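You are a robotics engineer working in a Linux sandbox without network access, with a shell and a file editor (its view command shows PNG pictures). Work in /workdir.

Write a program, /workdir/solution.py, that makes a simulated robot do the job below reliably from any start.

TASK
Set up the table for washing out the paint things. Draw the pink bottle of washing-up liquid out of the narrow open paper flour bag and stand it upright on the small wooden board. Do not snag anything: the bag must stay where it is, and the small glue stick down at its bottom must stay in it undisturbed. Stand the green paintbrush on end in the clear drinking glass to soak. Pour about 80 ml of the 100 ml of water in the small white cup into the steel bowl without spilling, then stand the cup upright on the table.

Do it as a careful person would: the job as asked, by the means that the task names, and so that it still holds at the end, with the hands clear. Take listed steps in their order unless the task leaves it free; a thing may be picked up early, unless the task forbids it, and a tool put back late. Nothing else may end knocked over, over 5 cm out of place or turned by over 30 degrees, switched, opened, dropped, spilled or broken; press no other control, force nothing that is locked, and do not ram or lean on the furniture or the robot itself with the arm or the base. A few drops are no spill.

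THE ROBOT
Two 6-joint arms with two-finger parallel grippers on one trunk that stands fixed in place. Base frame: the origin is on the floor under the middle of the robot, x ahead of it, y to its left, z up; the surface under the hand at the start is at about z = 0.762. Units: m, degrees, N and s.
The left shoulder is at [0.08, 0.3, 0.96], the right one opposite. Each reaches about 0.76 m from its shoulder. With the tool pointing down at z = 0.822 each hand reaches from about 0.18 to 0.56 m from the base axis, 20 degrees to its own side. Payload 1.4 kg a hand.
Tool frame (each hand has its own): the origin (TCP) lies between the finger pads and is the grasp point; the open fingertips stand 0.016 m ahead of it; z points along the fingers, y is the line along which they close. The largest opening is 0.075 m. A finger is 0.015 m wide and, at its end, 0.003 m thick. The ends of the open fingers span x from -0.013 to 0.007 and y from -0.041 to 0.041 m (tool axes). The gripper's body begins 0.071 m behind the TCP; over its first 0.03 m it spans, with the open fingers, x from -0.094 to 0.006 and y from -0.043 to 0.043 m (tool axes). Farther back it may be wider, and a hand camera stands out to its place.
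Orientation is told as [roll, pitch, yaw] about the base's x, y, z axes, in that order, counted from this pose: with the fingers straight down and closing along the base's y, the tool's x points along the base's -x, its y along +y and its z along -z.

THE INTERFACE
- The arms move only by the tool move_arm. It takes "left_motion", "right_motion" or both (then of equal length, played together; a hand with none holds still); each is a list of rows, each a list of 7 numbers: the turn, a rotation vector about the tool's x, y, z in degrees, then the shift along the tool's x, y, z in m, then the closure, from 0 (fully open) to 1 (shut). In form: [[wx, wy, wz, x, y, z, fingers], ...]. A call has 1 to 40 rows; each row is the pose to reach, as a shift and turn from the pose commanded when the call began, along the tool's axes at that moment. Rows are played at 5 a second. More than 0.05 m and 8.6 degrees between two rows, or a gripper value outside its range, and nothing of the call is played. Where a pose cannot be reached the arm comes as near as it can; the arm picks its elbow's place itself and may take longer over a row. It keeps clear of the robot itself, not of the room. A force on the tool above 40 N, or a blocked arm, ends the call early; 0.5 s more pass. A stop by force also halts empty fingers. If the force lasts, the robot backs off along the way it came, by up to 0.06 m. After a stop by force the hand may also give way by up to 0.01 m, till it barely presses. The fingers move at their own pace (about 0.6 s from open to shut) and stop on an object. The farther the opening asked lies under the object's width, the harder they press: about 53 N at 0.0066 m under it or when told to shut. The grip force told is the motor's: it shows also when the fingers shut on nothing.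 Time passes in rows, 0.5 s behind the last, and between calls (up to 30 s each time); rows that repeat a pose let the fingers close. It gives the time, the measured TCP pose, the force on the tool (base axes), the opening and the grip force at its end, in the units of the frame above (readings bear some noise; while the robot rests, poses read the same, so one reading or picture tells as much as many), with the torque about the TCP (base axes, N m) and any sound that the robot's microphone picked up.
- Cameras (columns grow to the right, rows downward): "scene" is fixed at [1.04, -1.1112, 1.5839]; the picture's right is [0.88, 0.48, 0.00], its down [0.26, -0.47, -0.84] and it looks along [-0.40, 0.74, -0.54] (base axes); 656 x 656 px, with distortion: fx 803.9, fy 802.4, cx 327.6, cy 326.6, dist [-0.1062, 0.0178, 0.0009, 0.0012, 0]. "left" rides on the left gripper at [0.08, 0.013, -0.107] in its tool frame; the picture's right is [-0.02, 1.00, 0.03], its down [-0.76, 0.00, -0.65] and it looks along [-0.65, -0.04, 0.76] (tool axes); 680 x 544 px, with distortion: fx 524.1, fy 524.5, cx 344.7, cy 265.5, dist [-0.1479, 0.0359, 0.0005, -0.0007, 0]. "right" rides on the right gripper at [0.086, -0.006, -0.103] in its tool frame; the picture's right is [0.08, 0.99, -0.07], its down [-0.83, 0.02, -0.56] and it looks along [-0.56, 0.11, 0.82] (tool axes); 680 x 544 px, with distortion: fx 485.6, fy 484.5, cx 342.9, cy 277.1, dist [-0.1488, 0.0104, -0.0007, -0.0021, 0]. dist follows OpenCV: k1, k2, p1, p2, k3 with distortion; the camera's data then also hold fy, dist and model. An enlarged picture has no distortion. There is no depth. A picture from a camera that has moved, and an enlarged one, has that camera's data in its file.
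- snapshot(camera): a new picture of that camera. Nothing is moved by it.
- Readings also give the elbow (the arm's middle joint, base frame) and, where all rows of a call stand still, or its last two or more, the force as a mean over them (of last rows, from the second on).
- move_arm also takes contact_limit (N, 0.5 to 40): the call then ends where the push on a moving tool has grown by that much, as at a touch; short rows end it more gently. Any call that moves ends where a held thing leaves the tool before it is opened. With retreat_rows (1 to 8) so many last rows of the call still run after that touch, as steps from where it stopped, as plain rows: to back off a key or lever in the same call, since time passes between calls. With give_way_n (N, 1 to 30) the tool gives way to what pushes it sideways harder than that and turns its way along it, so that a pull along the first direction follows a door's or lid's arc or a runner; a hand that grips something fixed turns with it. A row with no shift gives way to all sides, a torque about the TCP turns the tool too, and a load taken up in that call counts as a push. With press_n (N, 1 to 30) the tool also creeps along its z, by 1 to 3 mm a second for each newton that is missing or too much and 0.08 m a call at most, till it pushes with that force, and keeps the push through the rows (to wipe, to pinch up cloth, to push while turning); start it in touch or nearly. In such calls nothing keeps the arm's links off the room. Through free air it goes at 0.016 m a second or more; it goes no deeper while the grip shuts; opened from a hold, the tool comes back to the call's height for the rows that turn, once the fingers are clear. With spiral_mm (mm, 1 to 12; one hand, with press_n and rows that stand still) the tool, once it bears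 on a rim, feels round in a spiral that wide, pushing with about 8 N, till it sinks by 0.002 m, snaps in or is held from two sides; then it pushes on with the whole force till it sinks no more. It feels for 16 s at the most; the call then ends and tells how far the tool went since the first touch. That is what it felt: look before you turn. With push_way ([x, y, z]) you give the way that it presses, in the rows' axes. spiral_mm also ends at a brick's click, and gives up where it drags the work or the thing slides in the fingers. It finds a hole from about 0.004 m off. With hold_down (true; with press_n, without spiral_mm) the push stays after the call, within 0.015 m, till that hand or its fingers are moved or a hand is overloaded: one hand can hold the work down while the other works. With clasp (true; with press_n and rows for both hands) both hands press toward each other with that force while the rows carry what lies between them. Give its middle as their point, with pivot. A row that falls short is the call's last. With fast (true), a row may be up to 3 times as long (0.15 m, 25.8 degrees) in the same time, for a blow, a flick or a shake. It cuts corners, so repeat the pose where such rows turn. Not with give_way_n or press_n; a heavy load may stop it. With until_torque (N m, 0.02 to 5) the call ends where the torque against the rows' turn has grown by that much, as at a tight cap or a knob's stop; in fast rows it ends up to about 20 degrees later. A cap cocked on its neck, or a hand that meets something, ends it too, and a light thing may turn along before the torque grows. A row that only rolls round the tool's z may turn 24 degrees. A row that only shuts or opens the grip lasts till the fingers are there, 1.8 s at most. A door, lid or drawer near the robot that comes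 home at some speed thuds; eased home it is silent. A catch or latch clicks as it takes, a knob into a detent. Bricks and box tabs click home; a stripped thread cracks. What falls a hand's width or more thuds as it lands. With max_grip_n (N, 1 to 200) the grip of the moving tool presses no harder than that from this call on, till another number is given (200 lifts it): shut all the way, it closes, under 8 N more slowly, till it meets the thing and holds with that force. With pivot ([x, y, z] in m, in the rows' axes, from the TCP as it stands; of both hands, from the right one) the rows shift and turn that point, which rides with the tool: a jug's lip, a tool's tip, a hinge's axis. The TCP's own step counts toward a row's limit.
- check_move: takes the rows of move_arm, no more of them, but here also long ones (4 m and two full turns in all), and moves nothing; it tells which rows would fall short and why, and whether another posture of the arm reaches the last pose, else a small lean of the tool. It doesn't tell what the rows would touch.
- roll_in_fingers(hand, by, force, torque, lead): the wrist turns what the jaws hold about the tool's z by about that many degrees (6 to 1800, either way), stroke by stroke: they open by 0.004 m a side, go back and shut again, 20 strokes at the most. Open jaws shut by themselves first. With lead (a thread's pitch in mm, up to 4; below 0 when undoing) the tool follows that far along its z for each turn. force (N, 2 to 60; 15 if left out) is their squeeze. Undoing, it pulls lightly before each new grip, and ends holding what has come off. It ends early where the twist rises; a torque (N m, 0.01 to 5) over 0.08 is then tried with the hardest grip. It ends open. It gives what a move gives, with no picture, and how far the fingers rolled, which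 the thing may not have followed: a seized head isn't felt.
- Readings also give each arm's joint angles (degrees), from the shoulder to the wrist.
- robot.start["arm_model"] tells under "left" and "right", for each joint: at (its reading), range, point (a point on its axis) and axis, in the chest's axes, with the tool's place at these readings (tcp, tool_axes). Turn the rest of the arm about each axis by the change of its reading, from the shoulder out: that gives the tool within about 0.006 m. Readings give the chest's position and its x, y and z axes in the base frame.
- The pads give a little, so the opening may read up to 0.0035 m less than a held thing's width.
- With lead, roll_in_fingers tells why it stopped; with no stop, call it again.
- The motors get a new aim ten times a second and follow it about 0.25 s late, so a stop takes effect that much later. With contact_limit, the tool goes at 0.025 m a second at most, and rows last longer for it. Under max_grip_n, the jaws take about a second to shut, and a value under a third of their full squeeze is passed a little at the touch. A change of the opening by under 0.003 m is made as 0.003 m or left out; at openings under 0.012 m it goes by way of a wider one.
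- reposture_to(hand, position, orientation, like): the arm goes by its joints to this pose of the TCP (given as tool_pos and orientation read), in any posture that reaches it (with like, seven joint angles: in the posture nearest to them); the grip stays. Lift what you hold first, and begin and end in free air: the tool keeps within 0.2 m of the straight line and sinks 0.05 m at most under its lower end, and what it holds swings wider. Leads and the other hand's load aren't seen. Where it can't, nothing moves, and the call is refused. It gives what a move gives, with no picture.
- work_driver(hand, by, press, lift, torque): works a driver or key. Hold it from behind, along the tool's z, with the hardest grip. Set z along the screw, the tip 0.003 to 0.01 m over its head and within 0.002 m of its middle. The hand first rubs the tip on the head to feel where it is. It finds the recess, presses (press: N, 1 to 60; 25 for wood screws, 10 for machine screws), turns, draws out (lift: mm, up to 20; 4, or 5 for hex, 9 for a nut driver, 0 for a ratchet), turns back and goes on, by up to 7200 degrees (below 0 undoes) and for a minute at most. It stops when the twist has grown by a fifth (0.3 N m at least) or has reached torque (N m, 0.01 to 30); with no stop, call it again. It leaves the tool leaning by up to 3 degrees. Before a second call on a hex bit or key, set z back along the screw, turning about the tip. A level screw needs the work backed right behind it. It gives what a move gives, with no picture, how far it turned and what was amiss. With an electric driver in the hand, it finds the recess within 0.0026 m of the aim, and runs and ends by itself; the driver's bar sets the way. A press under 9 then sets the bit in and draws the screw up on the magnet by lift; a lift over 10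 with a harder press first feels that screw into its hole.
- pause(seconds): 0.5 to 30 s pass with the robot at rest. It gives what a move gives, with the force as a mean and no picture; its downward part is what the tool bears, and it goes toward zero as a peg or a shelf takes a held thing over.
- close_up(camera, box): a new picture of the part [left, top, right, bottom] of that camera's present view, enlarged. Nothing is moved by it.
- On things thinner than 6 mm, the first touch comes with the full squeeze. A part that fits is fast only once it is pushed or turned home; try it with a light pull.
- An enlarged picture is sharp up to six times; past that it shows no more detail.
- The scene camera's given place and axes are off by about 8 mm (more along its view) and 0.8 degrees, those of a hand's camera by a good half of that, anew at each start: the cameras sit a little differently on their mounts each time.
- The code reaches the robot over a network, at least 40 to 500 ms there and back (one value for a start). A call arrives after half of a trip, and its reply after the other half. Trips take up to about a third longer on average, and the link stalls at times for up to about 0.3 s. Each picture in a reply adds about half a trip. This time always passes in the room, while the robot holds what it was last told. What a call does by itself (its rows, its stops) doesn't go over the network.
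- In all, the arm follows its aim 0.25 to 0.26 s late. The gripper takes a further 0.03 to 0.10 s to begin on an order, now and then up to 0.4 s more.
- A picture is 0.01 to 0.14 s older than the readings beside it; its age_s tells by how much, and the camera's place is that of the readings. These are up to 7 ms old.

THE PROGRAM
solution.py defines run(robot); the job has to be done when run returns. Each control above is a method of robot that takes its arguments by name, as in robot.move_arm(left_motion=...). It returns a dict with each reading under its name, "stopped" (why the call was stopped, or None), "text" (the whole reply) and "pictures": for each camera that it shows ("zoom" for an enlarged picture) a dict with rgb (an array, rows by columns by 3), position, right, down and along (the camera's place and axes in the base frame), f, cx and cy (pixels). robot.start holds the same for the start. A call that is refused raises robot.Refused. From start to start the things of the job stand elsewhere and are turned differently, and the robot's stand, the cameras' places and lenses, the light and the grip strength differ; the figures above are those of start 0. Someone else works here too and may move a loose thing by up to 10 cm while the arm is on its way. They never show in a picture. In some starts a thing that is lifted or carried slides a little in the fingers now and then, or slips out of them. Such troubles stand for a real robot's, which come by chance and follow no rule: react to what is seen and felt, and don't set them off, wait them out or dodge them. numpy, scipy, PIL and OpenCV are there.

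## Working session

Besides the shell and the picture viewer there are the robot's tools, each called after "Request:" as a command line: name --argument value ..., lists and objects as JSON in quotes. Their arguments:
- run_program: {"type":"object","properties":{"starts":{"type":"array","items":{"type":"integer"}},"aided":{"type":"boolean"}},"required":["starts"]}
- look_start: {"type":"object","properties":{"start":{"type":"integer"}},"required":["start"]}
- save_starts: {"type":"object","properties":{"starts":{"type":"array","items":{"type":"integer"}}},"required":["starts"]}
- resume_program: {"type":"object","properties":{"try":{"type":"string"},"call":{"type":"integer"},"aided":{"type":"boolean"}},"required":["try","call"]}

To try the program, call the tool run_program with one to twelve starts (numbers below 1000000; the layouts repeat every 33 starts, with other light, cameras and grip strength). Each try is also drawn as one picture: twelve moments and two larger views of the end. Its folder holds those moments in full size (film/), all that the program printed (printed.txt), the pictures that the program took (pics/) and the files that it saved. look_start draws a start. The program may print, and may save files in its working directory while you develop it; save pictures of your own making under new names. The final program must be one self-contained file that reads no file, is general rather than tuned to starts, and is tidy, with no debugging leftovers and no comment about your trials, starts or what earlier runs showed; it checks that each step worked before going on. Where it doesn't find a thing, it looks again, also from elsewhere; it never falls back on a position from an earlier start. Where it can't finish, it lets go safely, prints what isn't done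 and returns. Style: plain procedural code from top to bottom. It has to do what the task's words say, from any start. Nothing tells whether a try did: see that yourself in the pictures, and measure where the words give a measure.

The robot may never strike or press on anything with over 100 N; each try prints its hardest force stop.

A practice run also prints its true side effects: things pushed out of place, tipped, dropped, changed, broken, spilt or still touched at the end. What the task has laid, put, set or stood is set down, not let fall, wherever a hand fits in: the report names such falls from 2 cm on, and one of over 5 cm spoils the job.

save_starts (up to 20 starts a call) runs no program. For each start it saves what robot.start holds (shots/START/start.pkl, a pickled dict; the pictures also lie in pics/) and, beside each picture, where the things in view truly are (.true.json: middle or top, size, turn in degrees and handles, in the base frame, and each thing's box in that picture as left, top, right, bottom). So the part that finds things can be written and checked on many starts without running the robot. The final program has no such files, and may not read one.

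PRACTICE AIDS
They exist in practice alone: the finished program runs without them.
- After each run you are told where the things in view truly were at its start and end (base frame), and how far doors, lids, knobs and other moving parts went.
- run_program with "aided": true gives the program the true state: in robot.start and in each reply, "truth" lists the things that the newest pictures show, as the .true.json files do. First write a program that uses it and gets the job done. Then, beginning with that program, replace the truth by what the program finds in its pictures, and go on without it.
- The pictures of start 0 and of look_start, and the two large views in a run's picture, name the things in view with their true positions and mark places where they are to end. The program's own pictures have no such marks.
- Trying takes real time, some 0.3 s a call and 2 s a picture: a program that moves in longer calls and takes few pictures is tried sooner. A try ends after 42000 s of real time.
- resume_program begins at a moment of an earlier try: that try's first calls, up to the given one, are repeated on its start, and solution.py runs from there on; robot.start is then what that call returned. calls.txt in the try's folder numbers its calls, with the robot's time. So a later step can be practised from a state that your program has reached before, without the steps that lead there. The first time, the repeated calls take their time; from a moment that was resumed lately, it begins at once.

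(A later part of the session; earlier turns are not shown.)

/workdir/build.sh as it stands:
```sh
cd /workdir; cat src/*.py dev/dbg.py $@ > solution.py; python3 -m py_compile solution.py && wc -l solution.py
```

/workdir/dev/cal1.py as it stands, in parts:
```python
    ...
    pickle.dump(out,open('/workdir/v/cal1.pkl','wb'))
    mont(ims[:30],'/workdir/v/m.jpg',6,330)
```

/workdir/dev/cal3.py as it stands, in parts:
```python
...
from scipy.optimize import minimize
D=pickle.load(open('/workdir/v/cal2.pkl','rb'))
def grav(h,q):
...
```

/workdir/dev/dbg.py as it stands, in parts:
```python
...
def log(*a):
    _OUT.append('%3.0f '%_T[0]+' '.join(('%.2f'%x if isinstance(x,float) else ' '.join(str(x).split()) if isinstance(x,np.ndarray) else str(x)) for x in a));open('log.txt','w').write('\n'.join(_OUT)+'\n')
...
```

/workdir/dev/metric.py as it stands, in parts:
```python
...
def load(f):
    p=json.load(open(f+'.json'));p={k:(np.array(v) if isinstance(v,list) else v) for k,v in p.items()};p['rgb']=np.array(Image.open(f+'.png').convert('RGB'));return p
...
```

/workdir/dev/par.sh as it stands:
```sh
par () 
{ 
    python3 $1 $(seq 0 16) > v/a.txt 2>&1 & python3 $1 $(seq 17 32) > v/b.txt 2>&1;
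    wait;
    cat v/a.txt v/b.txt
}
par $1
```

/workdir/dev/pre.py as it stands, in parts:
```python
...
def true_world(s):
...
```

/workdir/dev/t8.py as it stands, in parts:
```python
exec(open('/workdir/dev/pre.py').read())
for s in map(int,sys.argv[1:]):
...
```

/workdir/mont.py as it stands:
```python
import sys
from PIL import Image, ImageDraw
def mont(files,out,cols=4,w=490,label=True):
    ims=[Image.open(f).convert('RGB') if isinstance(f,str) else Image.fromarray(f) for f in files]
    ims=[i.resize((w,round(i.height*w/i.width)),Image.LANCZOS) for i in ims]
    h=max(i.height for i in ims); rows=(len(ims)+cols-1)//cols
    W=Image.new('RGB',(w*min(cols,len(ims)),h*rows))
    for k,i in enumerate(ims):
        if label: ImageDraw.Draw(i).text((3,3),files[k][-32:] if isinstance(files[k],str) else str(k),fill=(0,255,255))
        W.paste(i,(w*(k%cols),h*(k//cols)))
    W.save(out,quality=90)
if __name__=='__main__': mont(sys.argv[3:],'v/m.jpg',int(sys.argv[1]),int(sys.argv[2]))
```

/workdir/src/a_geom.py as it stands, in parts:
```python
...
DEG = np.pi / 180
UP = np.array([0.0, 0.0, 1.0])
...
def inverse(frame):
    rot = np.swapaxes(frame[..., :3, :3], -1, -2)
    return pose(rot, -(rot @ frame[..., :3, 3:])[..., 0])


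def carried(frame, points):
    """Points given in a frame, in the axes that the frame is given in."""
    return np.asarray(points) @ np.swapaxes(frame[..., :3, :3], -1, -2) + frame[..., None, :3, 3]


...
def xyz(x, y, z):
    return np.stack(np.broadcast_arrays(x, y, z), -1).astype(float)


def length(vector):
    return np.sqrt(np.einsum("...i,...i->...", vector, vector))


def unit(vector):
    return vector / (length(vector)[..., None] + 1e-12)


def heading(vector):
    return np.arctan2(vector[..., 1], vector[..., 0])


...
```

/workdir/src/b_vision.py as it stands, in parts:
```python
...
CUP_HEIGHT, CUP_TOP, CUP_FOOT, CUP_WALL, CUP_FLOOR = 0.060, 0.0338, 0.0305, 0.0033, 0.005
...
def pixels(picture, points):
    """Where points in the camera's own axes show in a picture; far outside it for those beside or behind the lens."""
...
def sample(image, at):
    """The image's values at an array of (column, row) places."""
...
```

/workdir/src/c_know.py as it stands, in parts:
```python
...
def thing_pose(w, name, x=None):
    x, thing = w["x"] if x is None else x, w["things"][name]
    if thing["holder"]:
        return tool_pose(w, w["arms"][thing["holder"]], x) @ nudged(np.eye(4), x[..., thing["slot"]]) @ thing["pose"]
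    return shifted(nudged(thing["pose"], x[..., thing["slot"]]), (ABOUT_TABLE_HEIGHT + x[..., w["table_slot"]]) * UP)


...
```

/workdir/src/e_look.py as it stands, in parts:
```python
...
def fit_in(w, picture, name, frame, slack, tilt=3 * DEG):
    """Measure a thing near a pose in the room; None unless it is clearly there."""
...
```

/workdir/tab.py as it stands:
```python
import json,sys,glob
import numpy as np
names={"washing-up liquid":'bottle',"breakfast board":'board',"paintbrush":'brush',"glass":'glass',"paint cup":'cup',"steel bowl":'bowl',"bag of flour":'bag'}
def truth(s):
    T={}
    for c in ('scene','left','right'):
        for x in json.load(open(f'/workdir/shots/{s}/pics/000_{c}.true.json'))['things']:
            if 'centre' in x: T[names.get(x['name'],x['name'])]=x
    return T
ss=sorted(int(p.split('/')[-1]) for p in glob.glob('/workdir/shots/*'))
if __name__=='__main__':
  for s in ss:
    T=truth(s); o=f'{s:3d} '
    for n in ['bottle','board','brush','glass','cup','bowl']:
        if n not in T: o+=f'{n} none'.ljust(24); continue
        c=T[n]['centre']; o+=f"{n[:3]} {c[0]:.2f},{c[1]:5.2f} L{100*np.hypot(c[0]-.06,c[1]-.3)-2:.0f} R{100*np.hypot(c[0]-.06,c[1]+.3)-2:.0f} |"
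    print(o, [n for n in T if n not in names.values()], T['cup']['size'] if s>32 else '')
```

Request:
run_program --starts '[4,2,23]' --aided true

```text
start 4: the program ran to its end; ended at 301 s after 232 calls; force stops 0; side effects: none; picture: runs/007_start4/film.png
truly, at the start (base frame, m): washing-up liquid middle [0.624, 0.035, 0.881], turned -90.0 degrees; breakfast board middle [0.667, 0.303, 0.772], turned 26.0 degrees; paintbrush middle [0.412, -0.149, 0.772], turned -30.0 degrees; glass top [0.583, -0.106, 0.775], turned 149.0 degrees; paint cup middle [0.4, -0.514, 0.796], turned 147.0 degrees; steel bowl middle [0.508, -0.33, 0.812], turned -5.0 degrees; glass middle [0.583, -0.106, 0.814], turned 149.0 degrees; bag of flour middle [0.624, 0.02, 0.86], turned -90.0 degrees
truly, at the end (base frame, m): washing-up liquid middle [0.667, 0.303, 0.89], turned -65.0 degrees; breakfast board middle [0.667, 0.303, 0.772], turned 26.0 degrees; paintbrush middle [0.61, -0.096, 0.866], turned -160.0 degrees; paint cup middle [0.4, -0.518, 0.796], turned 157.0 degrees; steel bowl middle [0.508, -0.33, 0.812], turned -5.0 degrees; wall table top [1.614, 0.01, 0.766], turned -86.0 degrees; glass middle [0.583, -0.106, 0.814], turned 149.0 degrees

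start 2: the program ran to its end; ended at 337 s after 241 calls; force stops 0; side effects: none; picture: runs/007_start2/film.png
truly, at the start (base frame, m): washing-up liquid middle [0.526, 0.145, 0.874], turned -90.0 degrees; breakfast board middle [0.578, 0.301, 0.765], turned 111.0 degrees; paintbrush middle [0.449, 0.008, 0.765], turned 141.0 degrees; glass top [0.671, 0.029, 0.768], turned 31.0 degrees; paint cup middle [0.403, -0.367, 0.789], turned -49.0 degrees; steel bowl middle [0.645, -0.173, 0.805], turned -105.0 degrees; bag of flour middle [0.526, 0.13, 0.853], turned -90.0 degrees; glass middle [0.671, 0.029, 0.807], turned 31.0 degrees
truly, at the end (base frame, m): washing-up liquid middle [0.578, 0.301, 0.883], turned -71.0 degrees; breakfast board middle [0.578, 0.301, 0.765], turned 111.0 degrees; paintbrush middle [0.697, 0.043, 0.858], turned -156.0 degrees; glass top [0.671, 0.029, 0.768], turned 31.0 degrees; paint cup middle [0.403, -0.365, 0.789], turned 5.0 degrees; steel bowl middle [0.645, -0.173, 0.805], turned -105.0 degrees; wall table top [1.612, 0.073, 0.759], turned -86.0 degrees; bag of flour middle [0.526, 0.13, 0.853], turned -90.0 degrees

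start 23: the program ran to its end; ended at 56 s after 58 calls; force stops 0; side effects: none; picture: runs/007_start23/film.png
truly, at the start (base frame, m): washing-up liquid middle [0.609, -0.008, 0.872], turned -88.0 degrees; breakfast board middle [0.6, 0.129, 0.763], turned -71.0 degrees; paintbrush middle [0.496, -0.212, 0.763], turned 41.0 degrees; glass top [0.413, -0.422, 0.766], turned 74.0 degrees; paint cup middle [0.661, -0.183, 0.787], turned -55.0 degrees; steel bowl middle [0.669, -0.407, 0.803], turned 70.0 degrees; glass middle [0.413, -0.422, 0.805], turned 74.0 degrees; bag of flour middle [0.609, -0.023, 0.851], turned -88.0 degrees
truly, at the end (base frame, m): washing-up liquid middle [0.609, -0.008, 0.872], turned -88.0 degrees; breakfast board middle [0.6, 0.129, 0.763], turned -71.0 degrees; paintbrush middle [0.496, -0.212, 0.763], turned 41.0 degrees; glass top [0.413, -0.422, 0.766], turned 74.0 degrees; paint cup middle [0.661, -0.183, 0.787], turned -55.0 degrees; steel bowl middle [0.669, -0.407, 0.803], turned 70.0 degrees; bag of flour middle [0.609, -0.023, 0.851], turned -88.0 degrees
```

```bash
cd /workdir
grep -v '     \. ' runs/007_start4/log.txt; echo; grep '     \. ' runs/007_start4/log.txt | awk '{printf "%s %s %s %s %s%s|",$3,substr($4,1,1),$5,$6,($7=="misfit"?$8:$7),$9}'; echo; tail -22 runs/007_start23/log.txt
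```

```text
 25 things bag [ 0 -3 -3] bowl [-2 -4 -3] board [ 3 -6 -3] bottle [ 0 -3 -2] cup [-5 -6 -3] brush [ 0 -5 -2] glass [ 0 -5 -3]
 25 == bottle_onto_board
 30 plan bottle left 2.02 False [ 24.9 37.5 95.8 -32.7 89.3 0.3]
 54    at grip off [-0.9 -1. -1. -0.1 0.2 -0.2] gap 74.9 #37 err [ 1.3 -3.5 -0.5] tilt 0 0 bag [0.624, 0.02, 0.86] 0
 56    shut off [-0.6 -0.5 -1. -0.1 0.2 0. ] gap 30.0 #38 err [ 2.3 -2.5 -1.5] tilt 1 0 bag [0.624, 0.02, 0.86] 0
 60   extra weight 0.57
 65    draw off [-0.8 1.5 2.2 0.2 -0.2 -0.1] gap 30.0 #39 err [ 1.5 -2.9 -1.7] tilt 1 0 bag [0.624, 0.02, 0.86] 0
 67    draw off [-1.1 1. 0.1 0.3 -0.1 -0.3] gap 30.0 #40 err [ 1. -4.5 -1.2] tilt 1 0 bag [0.624, 0.02, 0.86] 0
 70    draw off [-0.1 4.5 -0. 0.1 -0.5 -0. ] gap 30.0 #41 err [ 1.6 -2.7 -0.7] tilt 1 1 bag [0.624, 0.02, 0.86] 0
 74    draw off [-2.5 -1.9 1.6 -0. 0.2 0. ] gap 30.0 #42 err [ 1.2 -2.7 -2.5] tilt 1 0 bag [0.624, 0.02, 0.86] 0
 77    draw off [-0.5 -0.8 0.6 0.1 -0. -0.1] gap 30.0 #43 err [ 1.5 -3.3 -1.9] tilt 1 0 bag [0.624, 0.02, 0.86] 0
 77    lifted off [-0.5 -0.8 0.6 0.1 -0. -0.1] gap 30.0 #44 err [ 1. -3. -3.9] tilt 1 0 bag [0.624, 0.02, 0.86] 0
 77   grip change [ 0.2 -0. -3.7 -0. 0.3 0.2]
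 77    checked off [-0.5 -0.8 0.6 0.1 -0. -0.1] gap 30.0 #48 err [-2.7 -0.8 -3.4] tilt 1 1 bag [0.624, 0.02, 0.86] 0
 88   grip change [-1.3 0.1 4.1 0. -0.4 -0.1]
 88    checked off [-1.4 -0.7 0.8 -0. 0.3 -0.2] gap 30.0 #52 err [ 2.7 -4. -1.9] tilt 0 0 bag [0.624, 0.02, 0.86] 0
 98    down off [-0.9 0.7 2.8 -0.1 -0.5 0.1] gap 30.0 #53 err [ 3.3 -3.7 -0.5] tilt 0 1 bag [0.624, 0.02, 0.86] 0
106 == brush_into_glass
106 plan brush right 2.12 False [ 45.5 28.3 127.6 18.9 110.2 -105.8]
130    at grip off [-0.7 0.4 3.9 -0.1 0. -0.1] gap 39.8 #61 err [-1.3 -2.6 -0.1] tilt 0 0
132    shut off [ 2.1 2.3 3.8 0.2 -0.6 -0.1] gap 12.0 #62 err [-4.3 -5.6 -1.1] tilt 1 0
136    lifted off [ 0.3 -4. -1.9 -0.8 0.1 -0.2] gap 12.0 #63 err [-1.7 -2.4 0. ] tilt 0 1
136   grip change [ 0.5 0.1 0.7 0. -0.3 -0. ]
136    checked off [ 0.3 -4. -1.9 -0.8 0.1 -0.2] gap 12.0 #65 err [-1.2 -2.8 -0.8] tilt 0 1
147   grip change [ 0.2 0. -2.2 -0. 0.5 0.1]
147    checked off [ 0.3 0.6 -1.5 0. 0.3 0.2] gap 12.0 #68 err [-0.5 -3.8 2.5] tilt 90 89
159    leaning off [ 0.5 1.2 3.7 0.4 -0.8 -0.2] gap 12.0 #69 err [-0.2 -5.4 1.1] tilt 77 77
168 == pour_water
168 plan cup right 2.46 False [-34.5 18.7 147. -37.9 88.8 -1.5]
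190    at grip off [ 1.6 -1.5 1.9 -0.3 -0.4 0.1] gap 74.9 #77 err [-4.7 -3. 0.5] tilt 0 0
191    shut off [ 1.2 -2.1 2.3 -0.3 -0.4 0. ] gap 66.2 #78 err [-3.7 -2. 0.5] tilt 0 0
195   extra weight -0.25
198    lifted off [ 0. -0.2 -0.6 -0.3 -0.2 0. ] gap 66.2 #79 err [-3.6 -2.1 0.6] tilt 0 0
198   grip change [ 0.2 -0.1 -0.5 0.1 0.2 -0.1]
198    checked off [ 0. -0.2 -0.6 -0.3 -0.2 0. ] gap 66.2 #82 err [-4.2 -2. 0.7] tilt 0 0
206   grip change [ 3.2 0.7 1.3 -0. -0.1 0.1]
206    checked off [ 0.6 -0.9 -0.7 0.1 -0.1 -0. ] gap 66.2 #85 err [-4.7 -2.8 -3.7] tilt 1 0
212 observer True
221 weigh [[ -0.2 1.4 0.7 2.1 0.8 -0.1 -37.6 -4.6] [ -0.2 1.2 0.7 1.9 0.3 -0.1 -35.6 -4.5] [ -0.1 1. 0.7 2.4 0.9 -0.1 -35.4 -2.6] [ -0.1 1. 0.8 1.1 0.3 -0.1 -31.6 -4.2]] lev [-0.1 39.5 31.5 12.8 5.3 0. ]
227    tilt 25 off [-0.8 -1.1 -1.2 0.1 -0. -0.3] gap 66.2 #86 err [-5.9 -4.6 -2.9] tilt 25 25
235    tilt 40 off [-0.1 -0.3 -1.5 0.3 -0.3 -0.1] gap 66.2 #89 err [-6.5 -5.4 -2.1] tilt 39 40
241    tilt 50 off [ 0.4 -1. -0.9 0.4 0.2 0.1] gap 66.2 #92 err [-6.6 -4.6 -1.3] tilt 50 50
247    tilt 60 off [ 0.3 -0.6 -0.6 0.7 -0.2 0. ] gap 66.2 #95 err [-5.6 -5. -1.1] tilt 59 59
253    tilt 66 off [-0.4 -0.5 0.3 0.5 -0.2 0.4] gap 66.0 #98 err [-5.9 -4.6 0.1] tilt 65 65
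258    tilt 72 off [ 0.7 0. -1.5 0.8 -0.2 0. ] gap 66.0 #101 err [-5.5 -4.5 -0.3] tilt 71 71
278 weigh [[ -0. 1.2 0.8 0.7 0.9 0.1 -32.4 -3. ] [ -0.1 1.1 0.3 0.9 -0.1 -0. -29.2 -3.4] [ -0. 1. 0.4 1.3 0.3 -0. -30.2 -2.5] [ -0. 0.9 0.4 0.4 -0.1 -0. -26.8 -2.5]] lev [-0.1 40. 32. 13.2 5.3 0.1]
278   grip change [-1.9 -0.4 -1.1 0. 0. -0.1]
278    checked off [ 7.8 1.3 11. -0.2 -2.2 0.7] gap 66.0 #106 err [-4.9 -3.1 -1.7] tilt 3 2
290    down off [ 0.3 -2.3 1.2 -0.5 -0.4 -0.2] gap 66.0 #107 err [-4.7 -1.8 -0.5] tilt 1 1
301 end; pictures 108 moves 118 cpu 14.70

-1 l fingers 0.84 1|-1 r fingers 0.68 1|1 s bag 0.63 7|2 s bowl 0.83 1|3 s board 0.84 0|4 s bottle 0.71 3|5 s cup 0.84 1|6 s brush 0.82 0|7 s glass 0.78 2|8 l bowl 0.76 3|8 l bottle 0.73 3|9 l board 0.76 0|10 r bowl 0.74 9|10 r cup 0.85 2|11 r bowl 0.72 4|11 r cup 0.80 1|11 r glass 0.58 1|12 s board 0.84 0|13 s bottle 0.71 1|14 l board 0.81 2|15 l bottle 0.70 2|15 l glass 0.71 6|16 l bottle poor 0.21|18 l bottle poor 0.32|19 l bottle poor 0.27|20 l bottle poor 0.27|21 l bottle poor 0.21|22 s bottle 0.71 1|23 l bottle poor 0.23|25 l bottle poor 0.23|26 l bottle poor 0.17|27 l bottle poor 0.22|28 l bottle poor 0.19|29 s bottle 0.72 1|30 l bottle poor 0.16|32 l bottle poor 0.16|33 l bottle poor 0.15|34 l bottle none |35 l bottle poor 0.13|36 s bottle 0.62 0|45 l bottle poor 0.43|46 s bottle 0.58 2|47 r bottle poor 0.36|49 s board 0.84 0|50 l bottle poor 0.49|51 s bottle 0.59 4|54 s glass 0.80 2|55 s brush 0.82 0|56 r glass 0.63 4|56 r brush 0.77 2|57 r glass 0.59 6|57 r brush 0.78 4|58 r brush 0.83 0|59 r brush 0.83 1|60 r brush 0.81 2|64 s brush 0.72 0|66 s glass 0.78 2|67 s brush 0.76 1|70 s bowl 0.83 2|71 s cup 0.84 1|72 r bowl 0.81 6|72 r glass poor 0.55|73 r cup 0.83 3|74 r cup 0.78 4|75 r cup 0.77 3|76 r cup 0.72 3|80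 r cup 0.79 0|81 s cup 0.61 6|83 s bowl 0.86 4|84 s cup 0.63 5|104 s cup 0.60 1|105 l cup poor 0.53|
 56 Traceback (most recent call last):
  File "solution.py", line 1538, in run
    step(w)
    ~~~~^^^
  File "solution.py", line 1501, in bottle_onto_board
    set_down(w, *bring(w, "bottle"))
                 ~~~~~^^^^^^^^^^^^^
  File "solution.py", line 1481, in bring
    arm, goal = take(w, name), GOES_TO[name]
                ~~~~^^^^^^^^^
  File "solution.py", line 1471, in take
    plan = grasp(w, name)
  File "solution.py", line 1395, in grasp
    plan = reach_for(w, name)
  File "solution.py", line 1364, in reach_for
    locate(w, name, arm)
    ~~~~~~^^^^^^^^^^^^^^
  File "solution.py", line 1125, in locate
    raise RuntimeError(f"the {name} is no longer where it was")
RuntimeError: the bottle is no longer where it was

 56 end; pictures 42 moves 16 cpu 7.72
```

View /workdir/runs/007_start4/film.png

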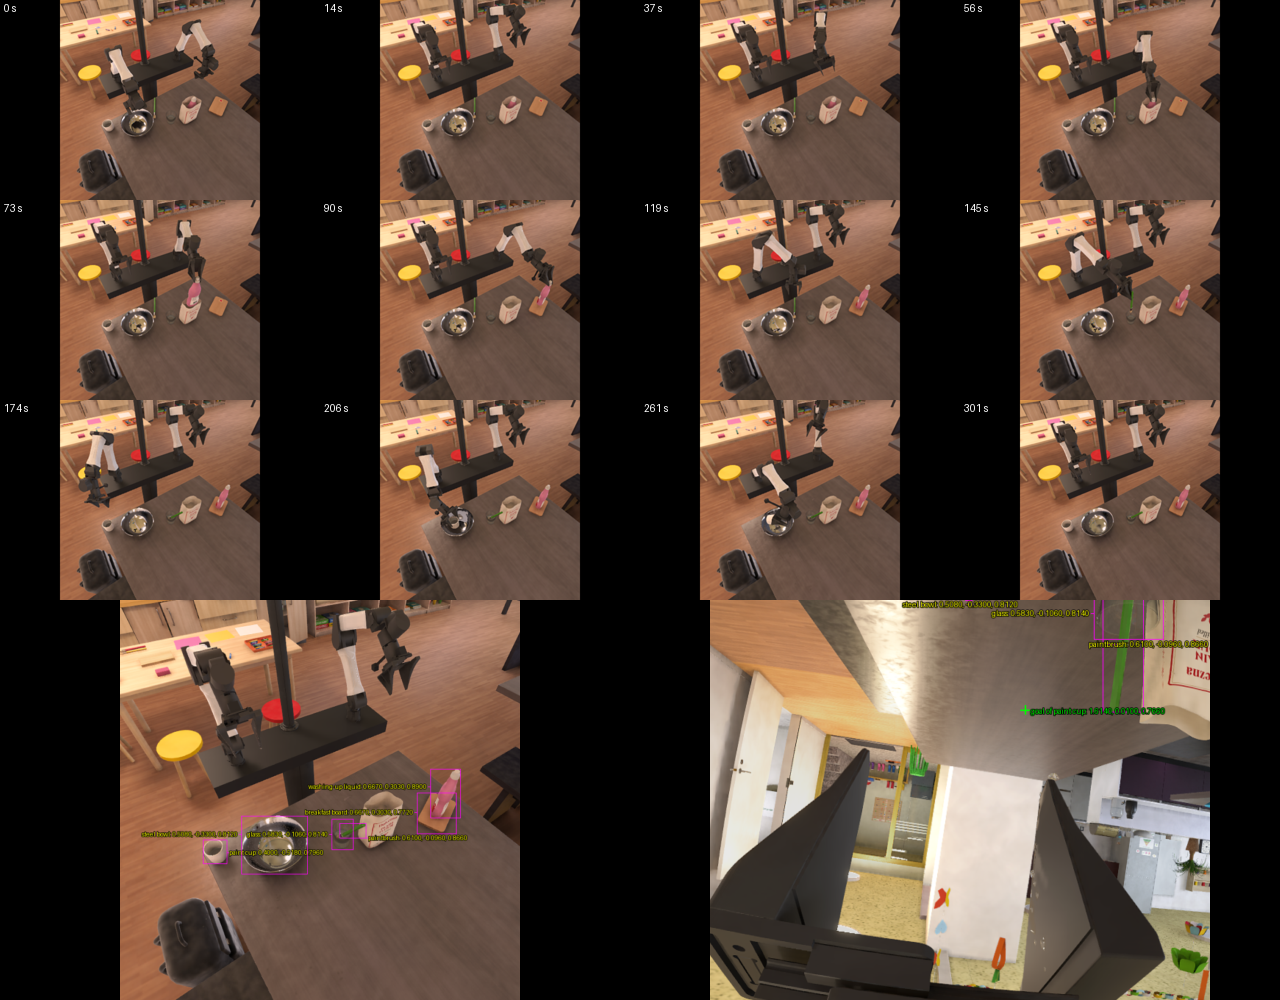

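```bash
cd /workdir && cat > pv.py <<'E'
import sys,pickle,cv2,glob,numpy as np
from mont import mont
# pv.py COLS W run:idx,idx  (prefix f = fit overlays of that picture)
ims=[]
for a in sys.argv[3:]:
    r,ix=a.split(':');r=r.split('_');L=pickle.load(open(f'/workdir/runs/{int(r[0]):03d}_start{r[1]}/log.pkl','rb'))
    for i in ix.split(','):
        new=[f['im'] for f in L['fits'] if f['i']==int(i[1:])] if i[0]=='f' else [L['pics'][int(i)]['pic']['rgb']]
        for e in new:
            im=cv2.imdecode(e,1);im=np.ascontiguousarray(im if i[0]=='f' else im[...,::-1]);im=cv2.resize(im,None,fx=int(sys.argv[2])/im.shape[1],fy=int(sys.argv[2])/im.shape[1],interpolation=cv2.INTER_AREA)
            cv2.putText(im,r[1]+':'+i,(3,14),0,.45,(255,255,0));ims.append(im)
mont(ims,'/workdir/v/m.jpg',int(sys.argv[1]),int(sys.argv[2]),False)
E
grep -E 'tilt [0-9]+ off|observer|extra' runs/007_start2/log.txt | cut -c1-140; python3 pv.py 5 390 7_4:86,89,92,95,101,87,90,93,96,102,106,94,f16,f23,f30
```

```text
 77   extra weight 0.85
219   extra weight -0.33
240 observer True
256    tilt 25 off [ 1. -0.8 1. 0.3 -0. -0.2] gap 66.9 #94 err [0.9 1. 2.4] tilt 24 25
264    tilt 40 off [-0.8 -1.5 -0.8 0.5 0.4 -0.4] gap 66.9 #97 err [0.2 1.2 1.2] tilt 39 39
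271    tilt 50 off [ 0.1 -0.4 -0.5 0.2 -0. -0.3] gap 66.9 #100 err [0.1 1.9 1.6] tilt 49 50
278    tilt 60 off [ 1.1 -0.5 2.6 0.6 -0.3 -0.5] gap 66.6 #103 err [-0.1 1.5 1.6] tilt 59 59
284    tilt 66 off [ 0.9 -0.9 2.5 0.9 -0.3 -0.3] gap 66.6 #106 err [0.4 2. 1.8] tilt 65 65
289    tilt 72 off [ 0.9 -0.1 1.8 0.9 -0.1 -0.5] gap 66.6 #109 err [0. 1.8 1.6] tilt 71 71
```

View /workdir/v/m.jpg

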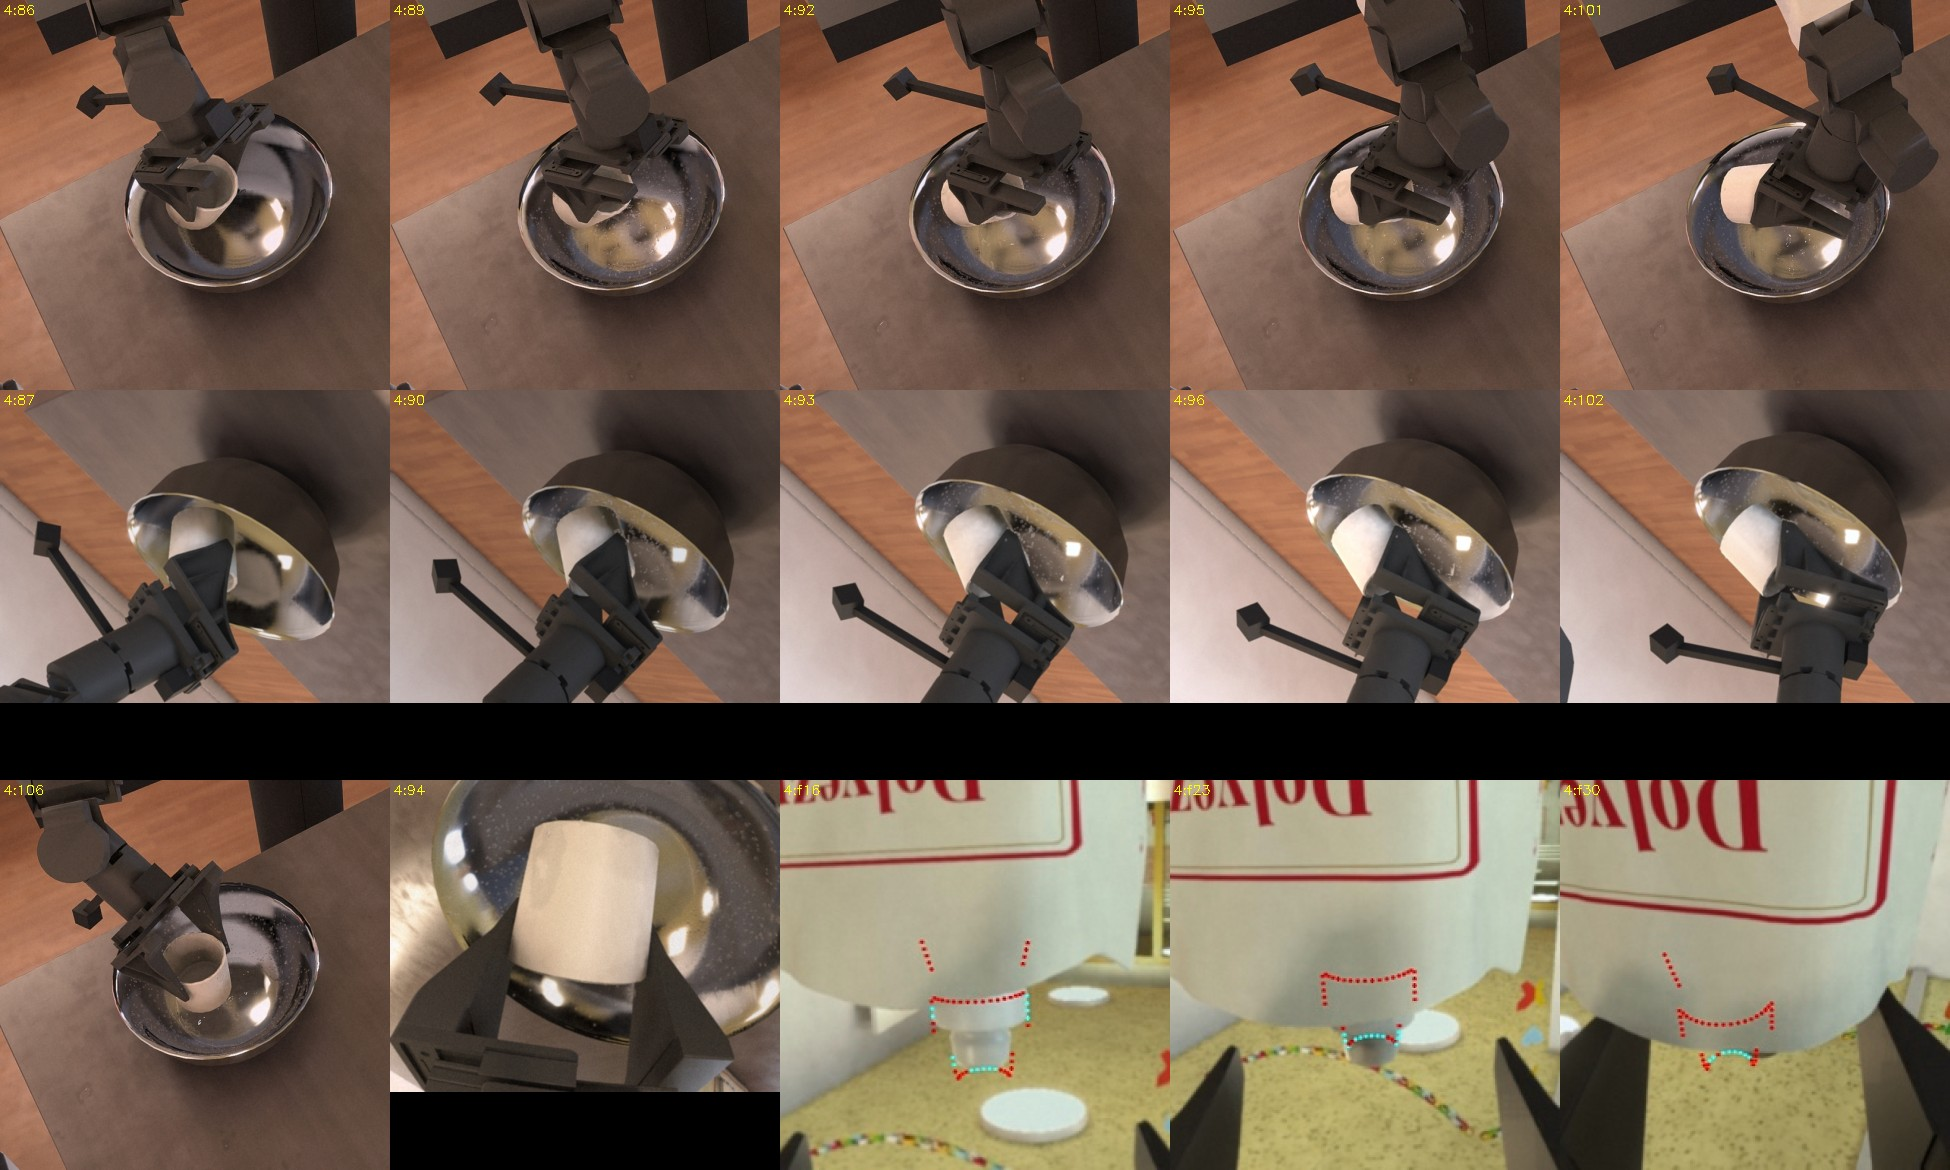

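```bash
cd /workdir && tail -12 runs/007_start2/log.txt | cut -c1-200; grep weigh runs/007_start2/log.txt | cut -c1-220; python3 pv.py 3 620 7_4:89,104,71 7_2:97,109,112
```

```text
256    tilt 25 off [ 1. -0.8 1. 0.3 -0. -0.2] gap 66.9 #94 err [0.9 1. 2.4] tilt 24 25
264    tilt 40 off [-0.8 -1.5 -0.8 0.5 0.4 -0.4] gap 66.9 #97 err [0.2 1.2 1.2] tilt 39 39
271    tilt 50 off [ 0.1 -0.4 -0.5 0.2 -0. -0.3] gap 66.9 #100 err [0.1 1.9 1.6] tilt 49 50
278    tilt 60 off [ 1.1 -0.5 2.6 0.6 -0.3 -0.5] gap 66.6 #103 err [-0.1 1.5 1.6] tilt 59 59
284    tilt 66 off [ 0.9 -0.9 2.5 0.9 -0.3 -0.3] gap 66.6 #106 err [0.4 2. 1.8] tilt 65 65
289    tilt 72 off [ 0.9 -0.1 1.8 0.9 -0.1 -0.5] gap 66.6 #109 err [0. 1.8 1.6] tilt 71 71
310 weigh [[ 0.3 1.2 0.4 1.1 1.1 0.1 -32.6 -1.7] [ 0.3 1.1 0.8 0.3 0.4 -0.1 -31.2 -1.9] [ 0.2 1. 0.9 0.9 1.2 -0.1 -33.3 -2.3] [ 0.2 1. 0.2 0.9 0.6 -0.1 -27.9 -2. ]] lev [ 0.2 57.6 34.7 9.7 8.3 0.2]
310     . 112 left cup 0.57 misfit 1 
310   grip change [-0.9 -0.1 1.2 0.1 -0.5 -0.1]
310    checked off [ 6.5 0.2 11.8 0.2 -2. 0.1] gap 66.6 #113 err [1.5 2.3 1.2] tilt 3 2
325    down off [ 1.2 0.6 1.7 -0.1 -0.7 0.1] gap 66.6 #114 err [2.6 0.7 1.4] tilt 1 1
336 end; pictures 115 moves 120 cpu 17.79
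 77   extra weight 0.85
219   extra weight -0.33
250 weigh [[ 0.2 1.2 0.5 1.4 1.4 -0.1 -33.9 -1.8] [ 0.1 1.2 0.9 1.1 0.5 -0.1 -34.1 -2.9] [ 0.1 1.2 0.5 1.9 1.5 -0.2 -34.9 -3.4] [ 0.1 1.2 1.1 0.7 0.7 0.1 -34.9 -1.2]] lev [ 0.1 57.3 34.3 9.3 8.4 0.1]
310 weigh [[ 0.3 1.2 0.4 1.1 1.1 0.1 -32.6 -1.7] [ 0.3 1.1 0.8 0.3 0.4 -0.1 -31.2 -1.9] [ 0.2 1. 0.9 0.9 1.2 -0.1 -33.3 -2.3] [ 0.2 1. 0.2 0.9 0.6 -0.1 -27.9 -2. ]] lev [ 0.2 57.6 34.7 9.7 8.3 0.2]
```

View /workdir/v/m.jpg

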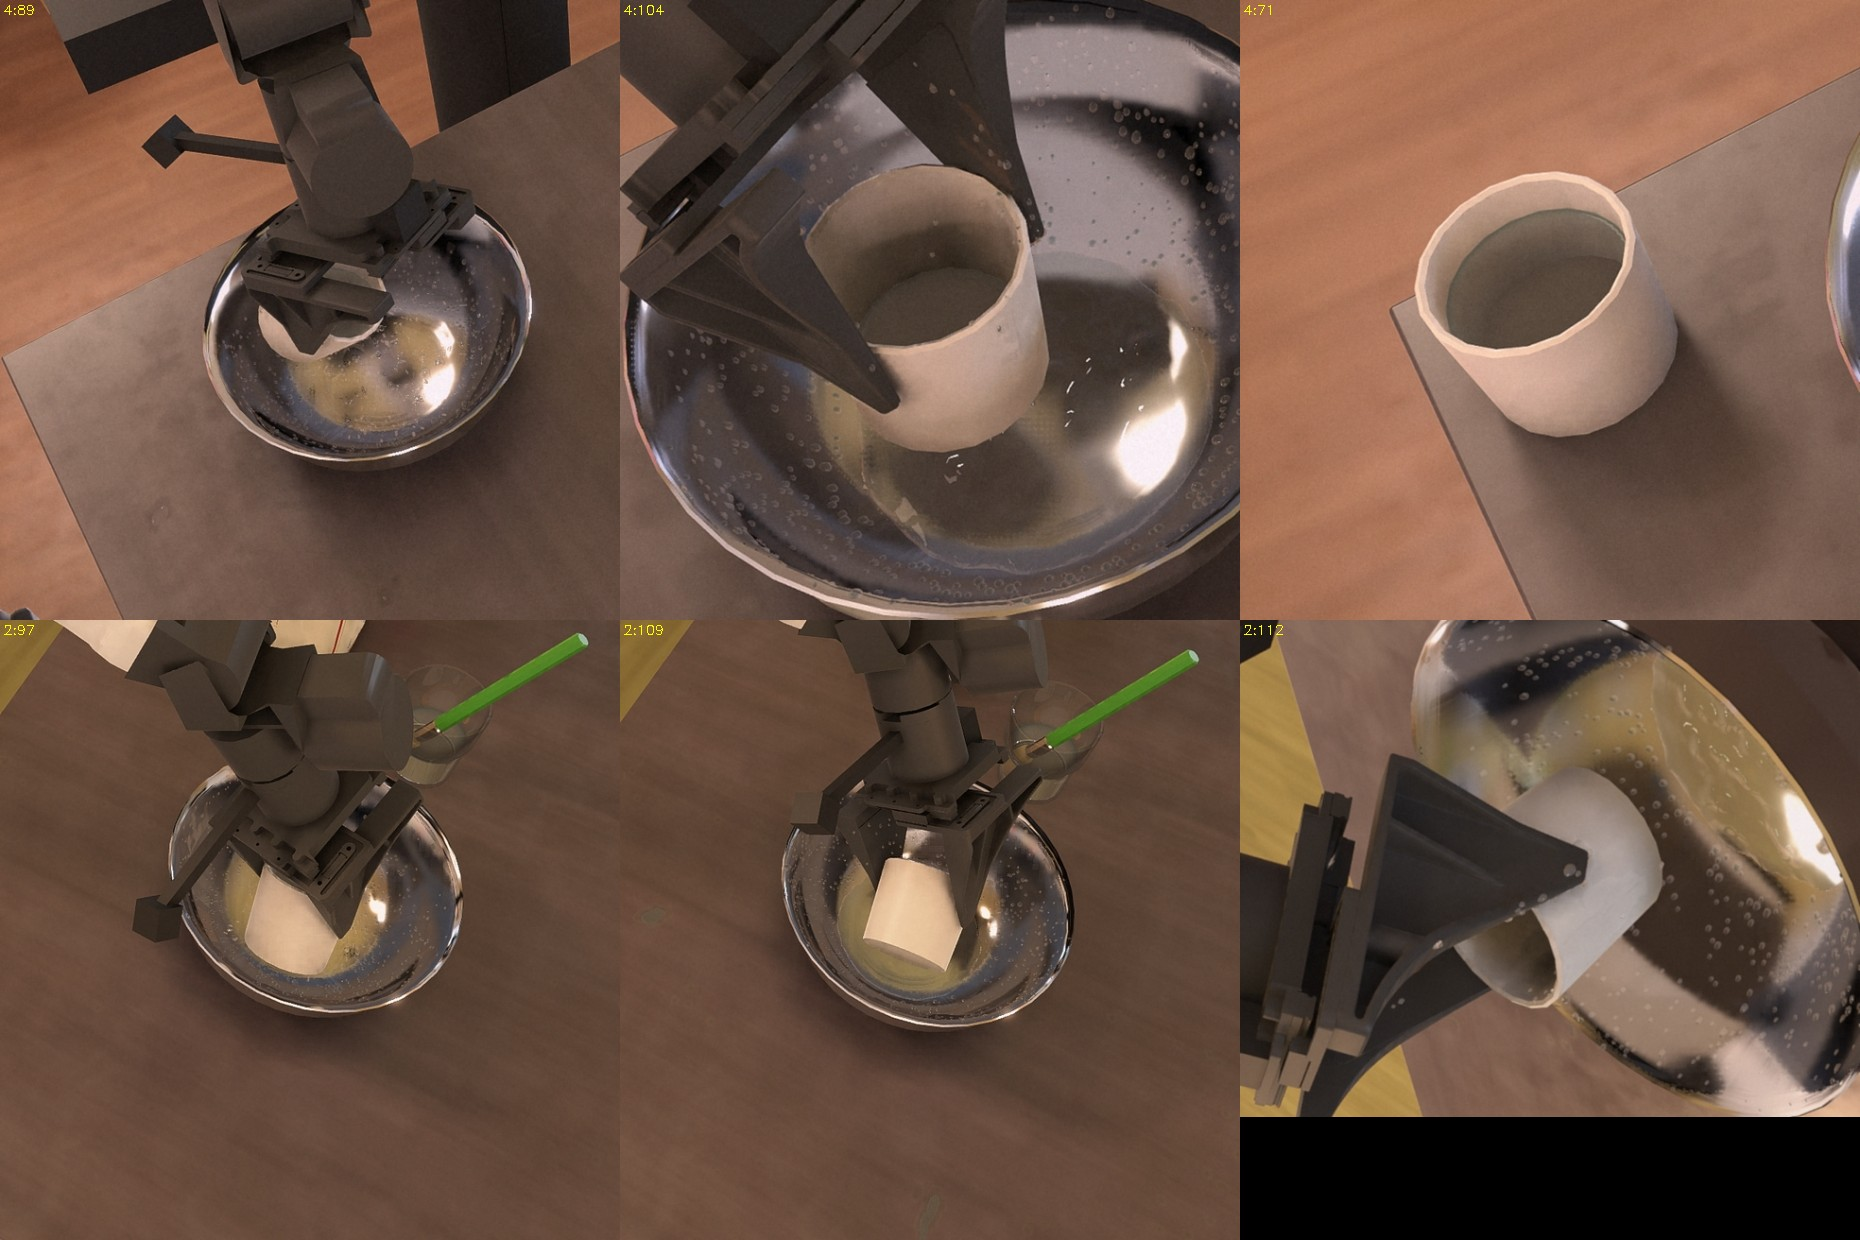

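```bash
cd /workdir && cat >> dev/pre.py <<'E'
def loadrun(r):
    r=r.split('_');L=pickle.load(open(f'/workdir/runs/{int(r[0]):03d}_start{r[1]}/log.pkl','rb'));return L
def at_pic(L,i):
    l=L['pics'][i];w=pickle.loads(l['w']);w['lenses']=L['lenses'];p=dict(l['pic']);p['rgb']=cv2.imdecode(p['rgb'],1)[...,::-1].copy();return w,p
def unwrap(p,frame):
    eye=inverse(frame)[:3,3];z=np.arange(.062,-.004,-.00025)[:,None];a=heading(eye)+np.pi+np.linspace(-1,1,130);r=CUP_FOOT-CUP_WALL+(CUP_TOP-CUP_FOOT)*z/CUP_HEIGHT
    im=sample(p['rgb'].astype(np.float32),pixels(p,carried(frame,xyz(r*np.cos(a),r*np.sin(a),z).reshape(-1,3)))).reshape(len(z),-1,3)
    im=np.clip(im*230/np.percentile(im,97),0,255).astype(np.uint8)
    for k in range(0,61,5): im[8+4*(60-k),:8 if k%10==0 else 4]=(255,0,0)
    cv2.putText(im,'el%.0f'%(np.arcsin(unit(eye-.05*UP)[2])/DEG),(60,255),0,.4,(255,255,0));return im
E
cat > dev/t9.py <<'E'
exec(open('/workdir/dev/pre.py').read())
D=[d for d in pickle.load(open('v/cal2.pkl','rb')) if d['n']=='cup' and d['m']['found']>.7];ims=[]
for s in (0,2,5,6,10,16):
    L=pickle.load(open(f'runs/006_start{s}/log.pkl','rb'))
    ds=[d for d in D if d['s']==s and .5<unit(inverse(d['m']['pose'])[:3,3])[2]<.9]
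    for d in sorted(ds,key=lambda d:length(d['m']['pose'][:3,3]))[:2]:
        p=dict(L['pics'][d['i']]['pic']);p['rgb']=cv2.imdecode(p['rgb'],1);im=unwrap(p,d['m']['pose']);cv2.putText(im,str(s),(30,255),0,.4,(255,255,0));ims.append(im)
for r,ix in (('7_4',(71,104)),('7_2',(5,)),('7_23',(5,))):
    L=loadrun(r);ix=[f['i'] for f in L['fits'] if f['n']=='cup' and f['cam']=='scene' and f['found']>.55]
    for i in ix:
        w,p=at_pic(L,i);w=at_pic(L,i+1)[0] if 'cup' not in w['things'] else w;f=fit_in(w,p,'cup',thing_pose(w,'cup'),.02)
        if f: im=unwrap(p,f['pose']);cv2.putText(im,r,(20,255),0,.4,(255,255,0));ims.append(im)
mont(ims,'v/m.jpg',10,160,False)
E
python3 dev/t9.py
```

```text
(no output)
```

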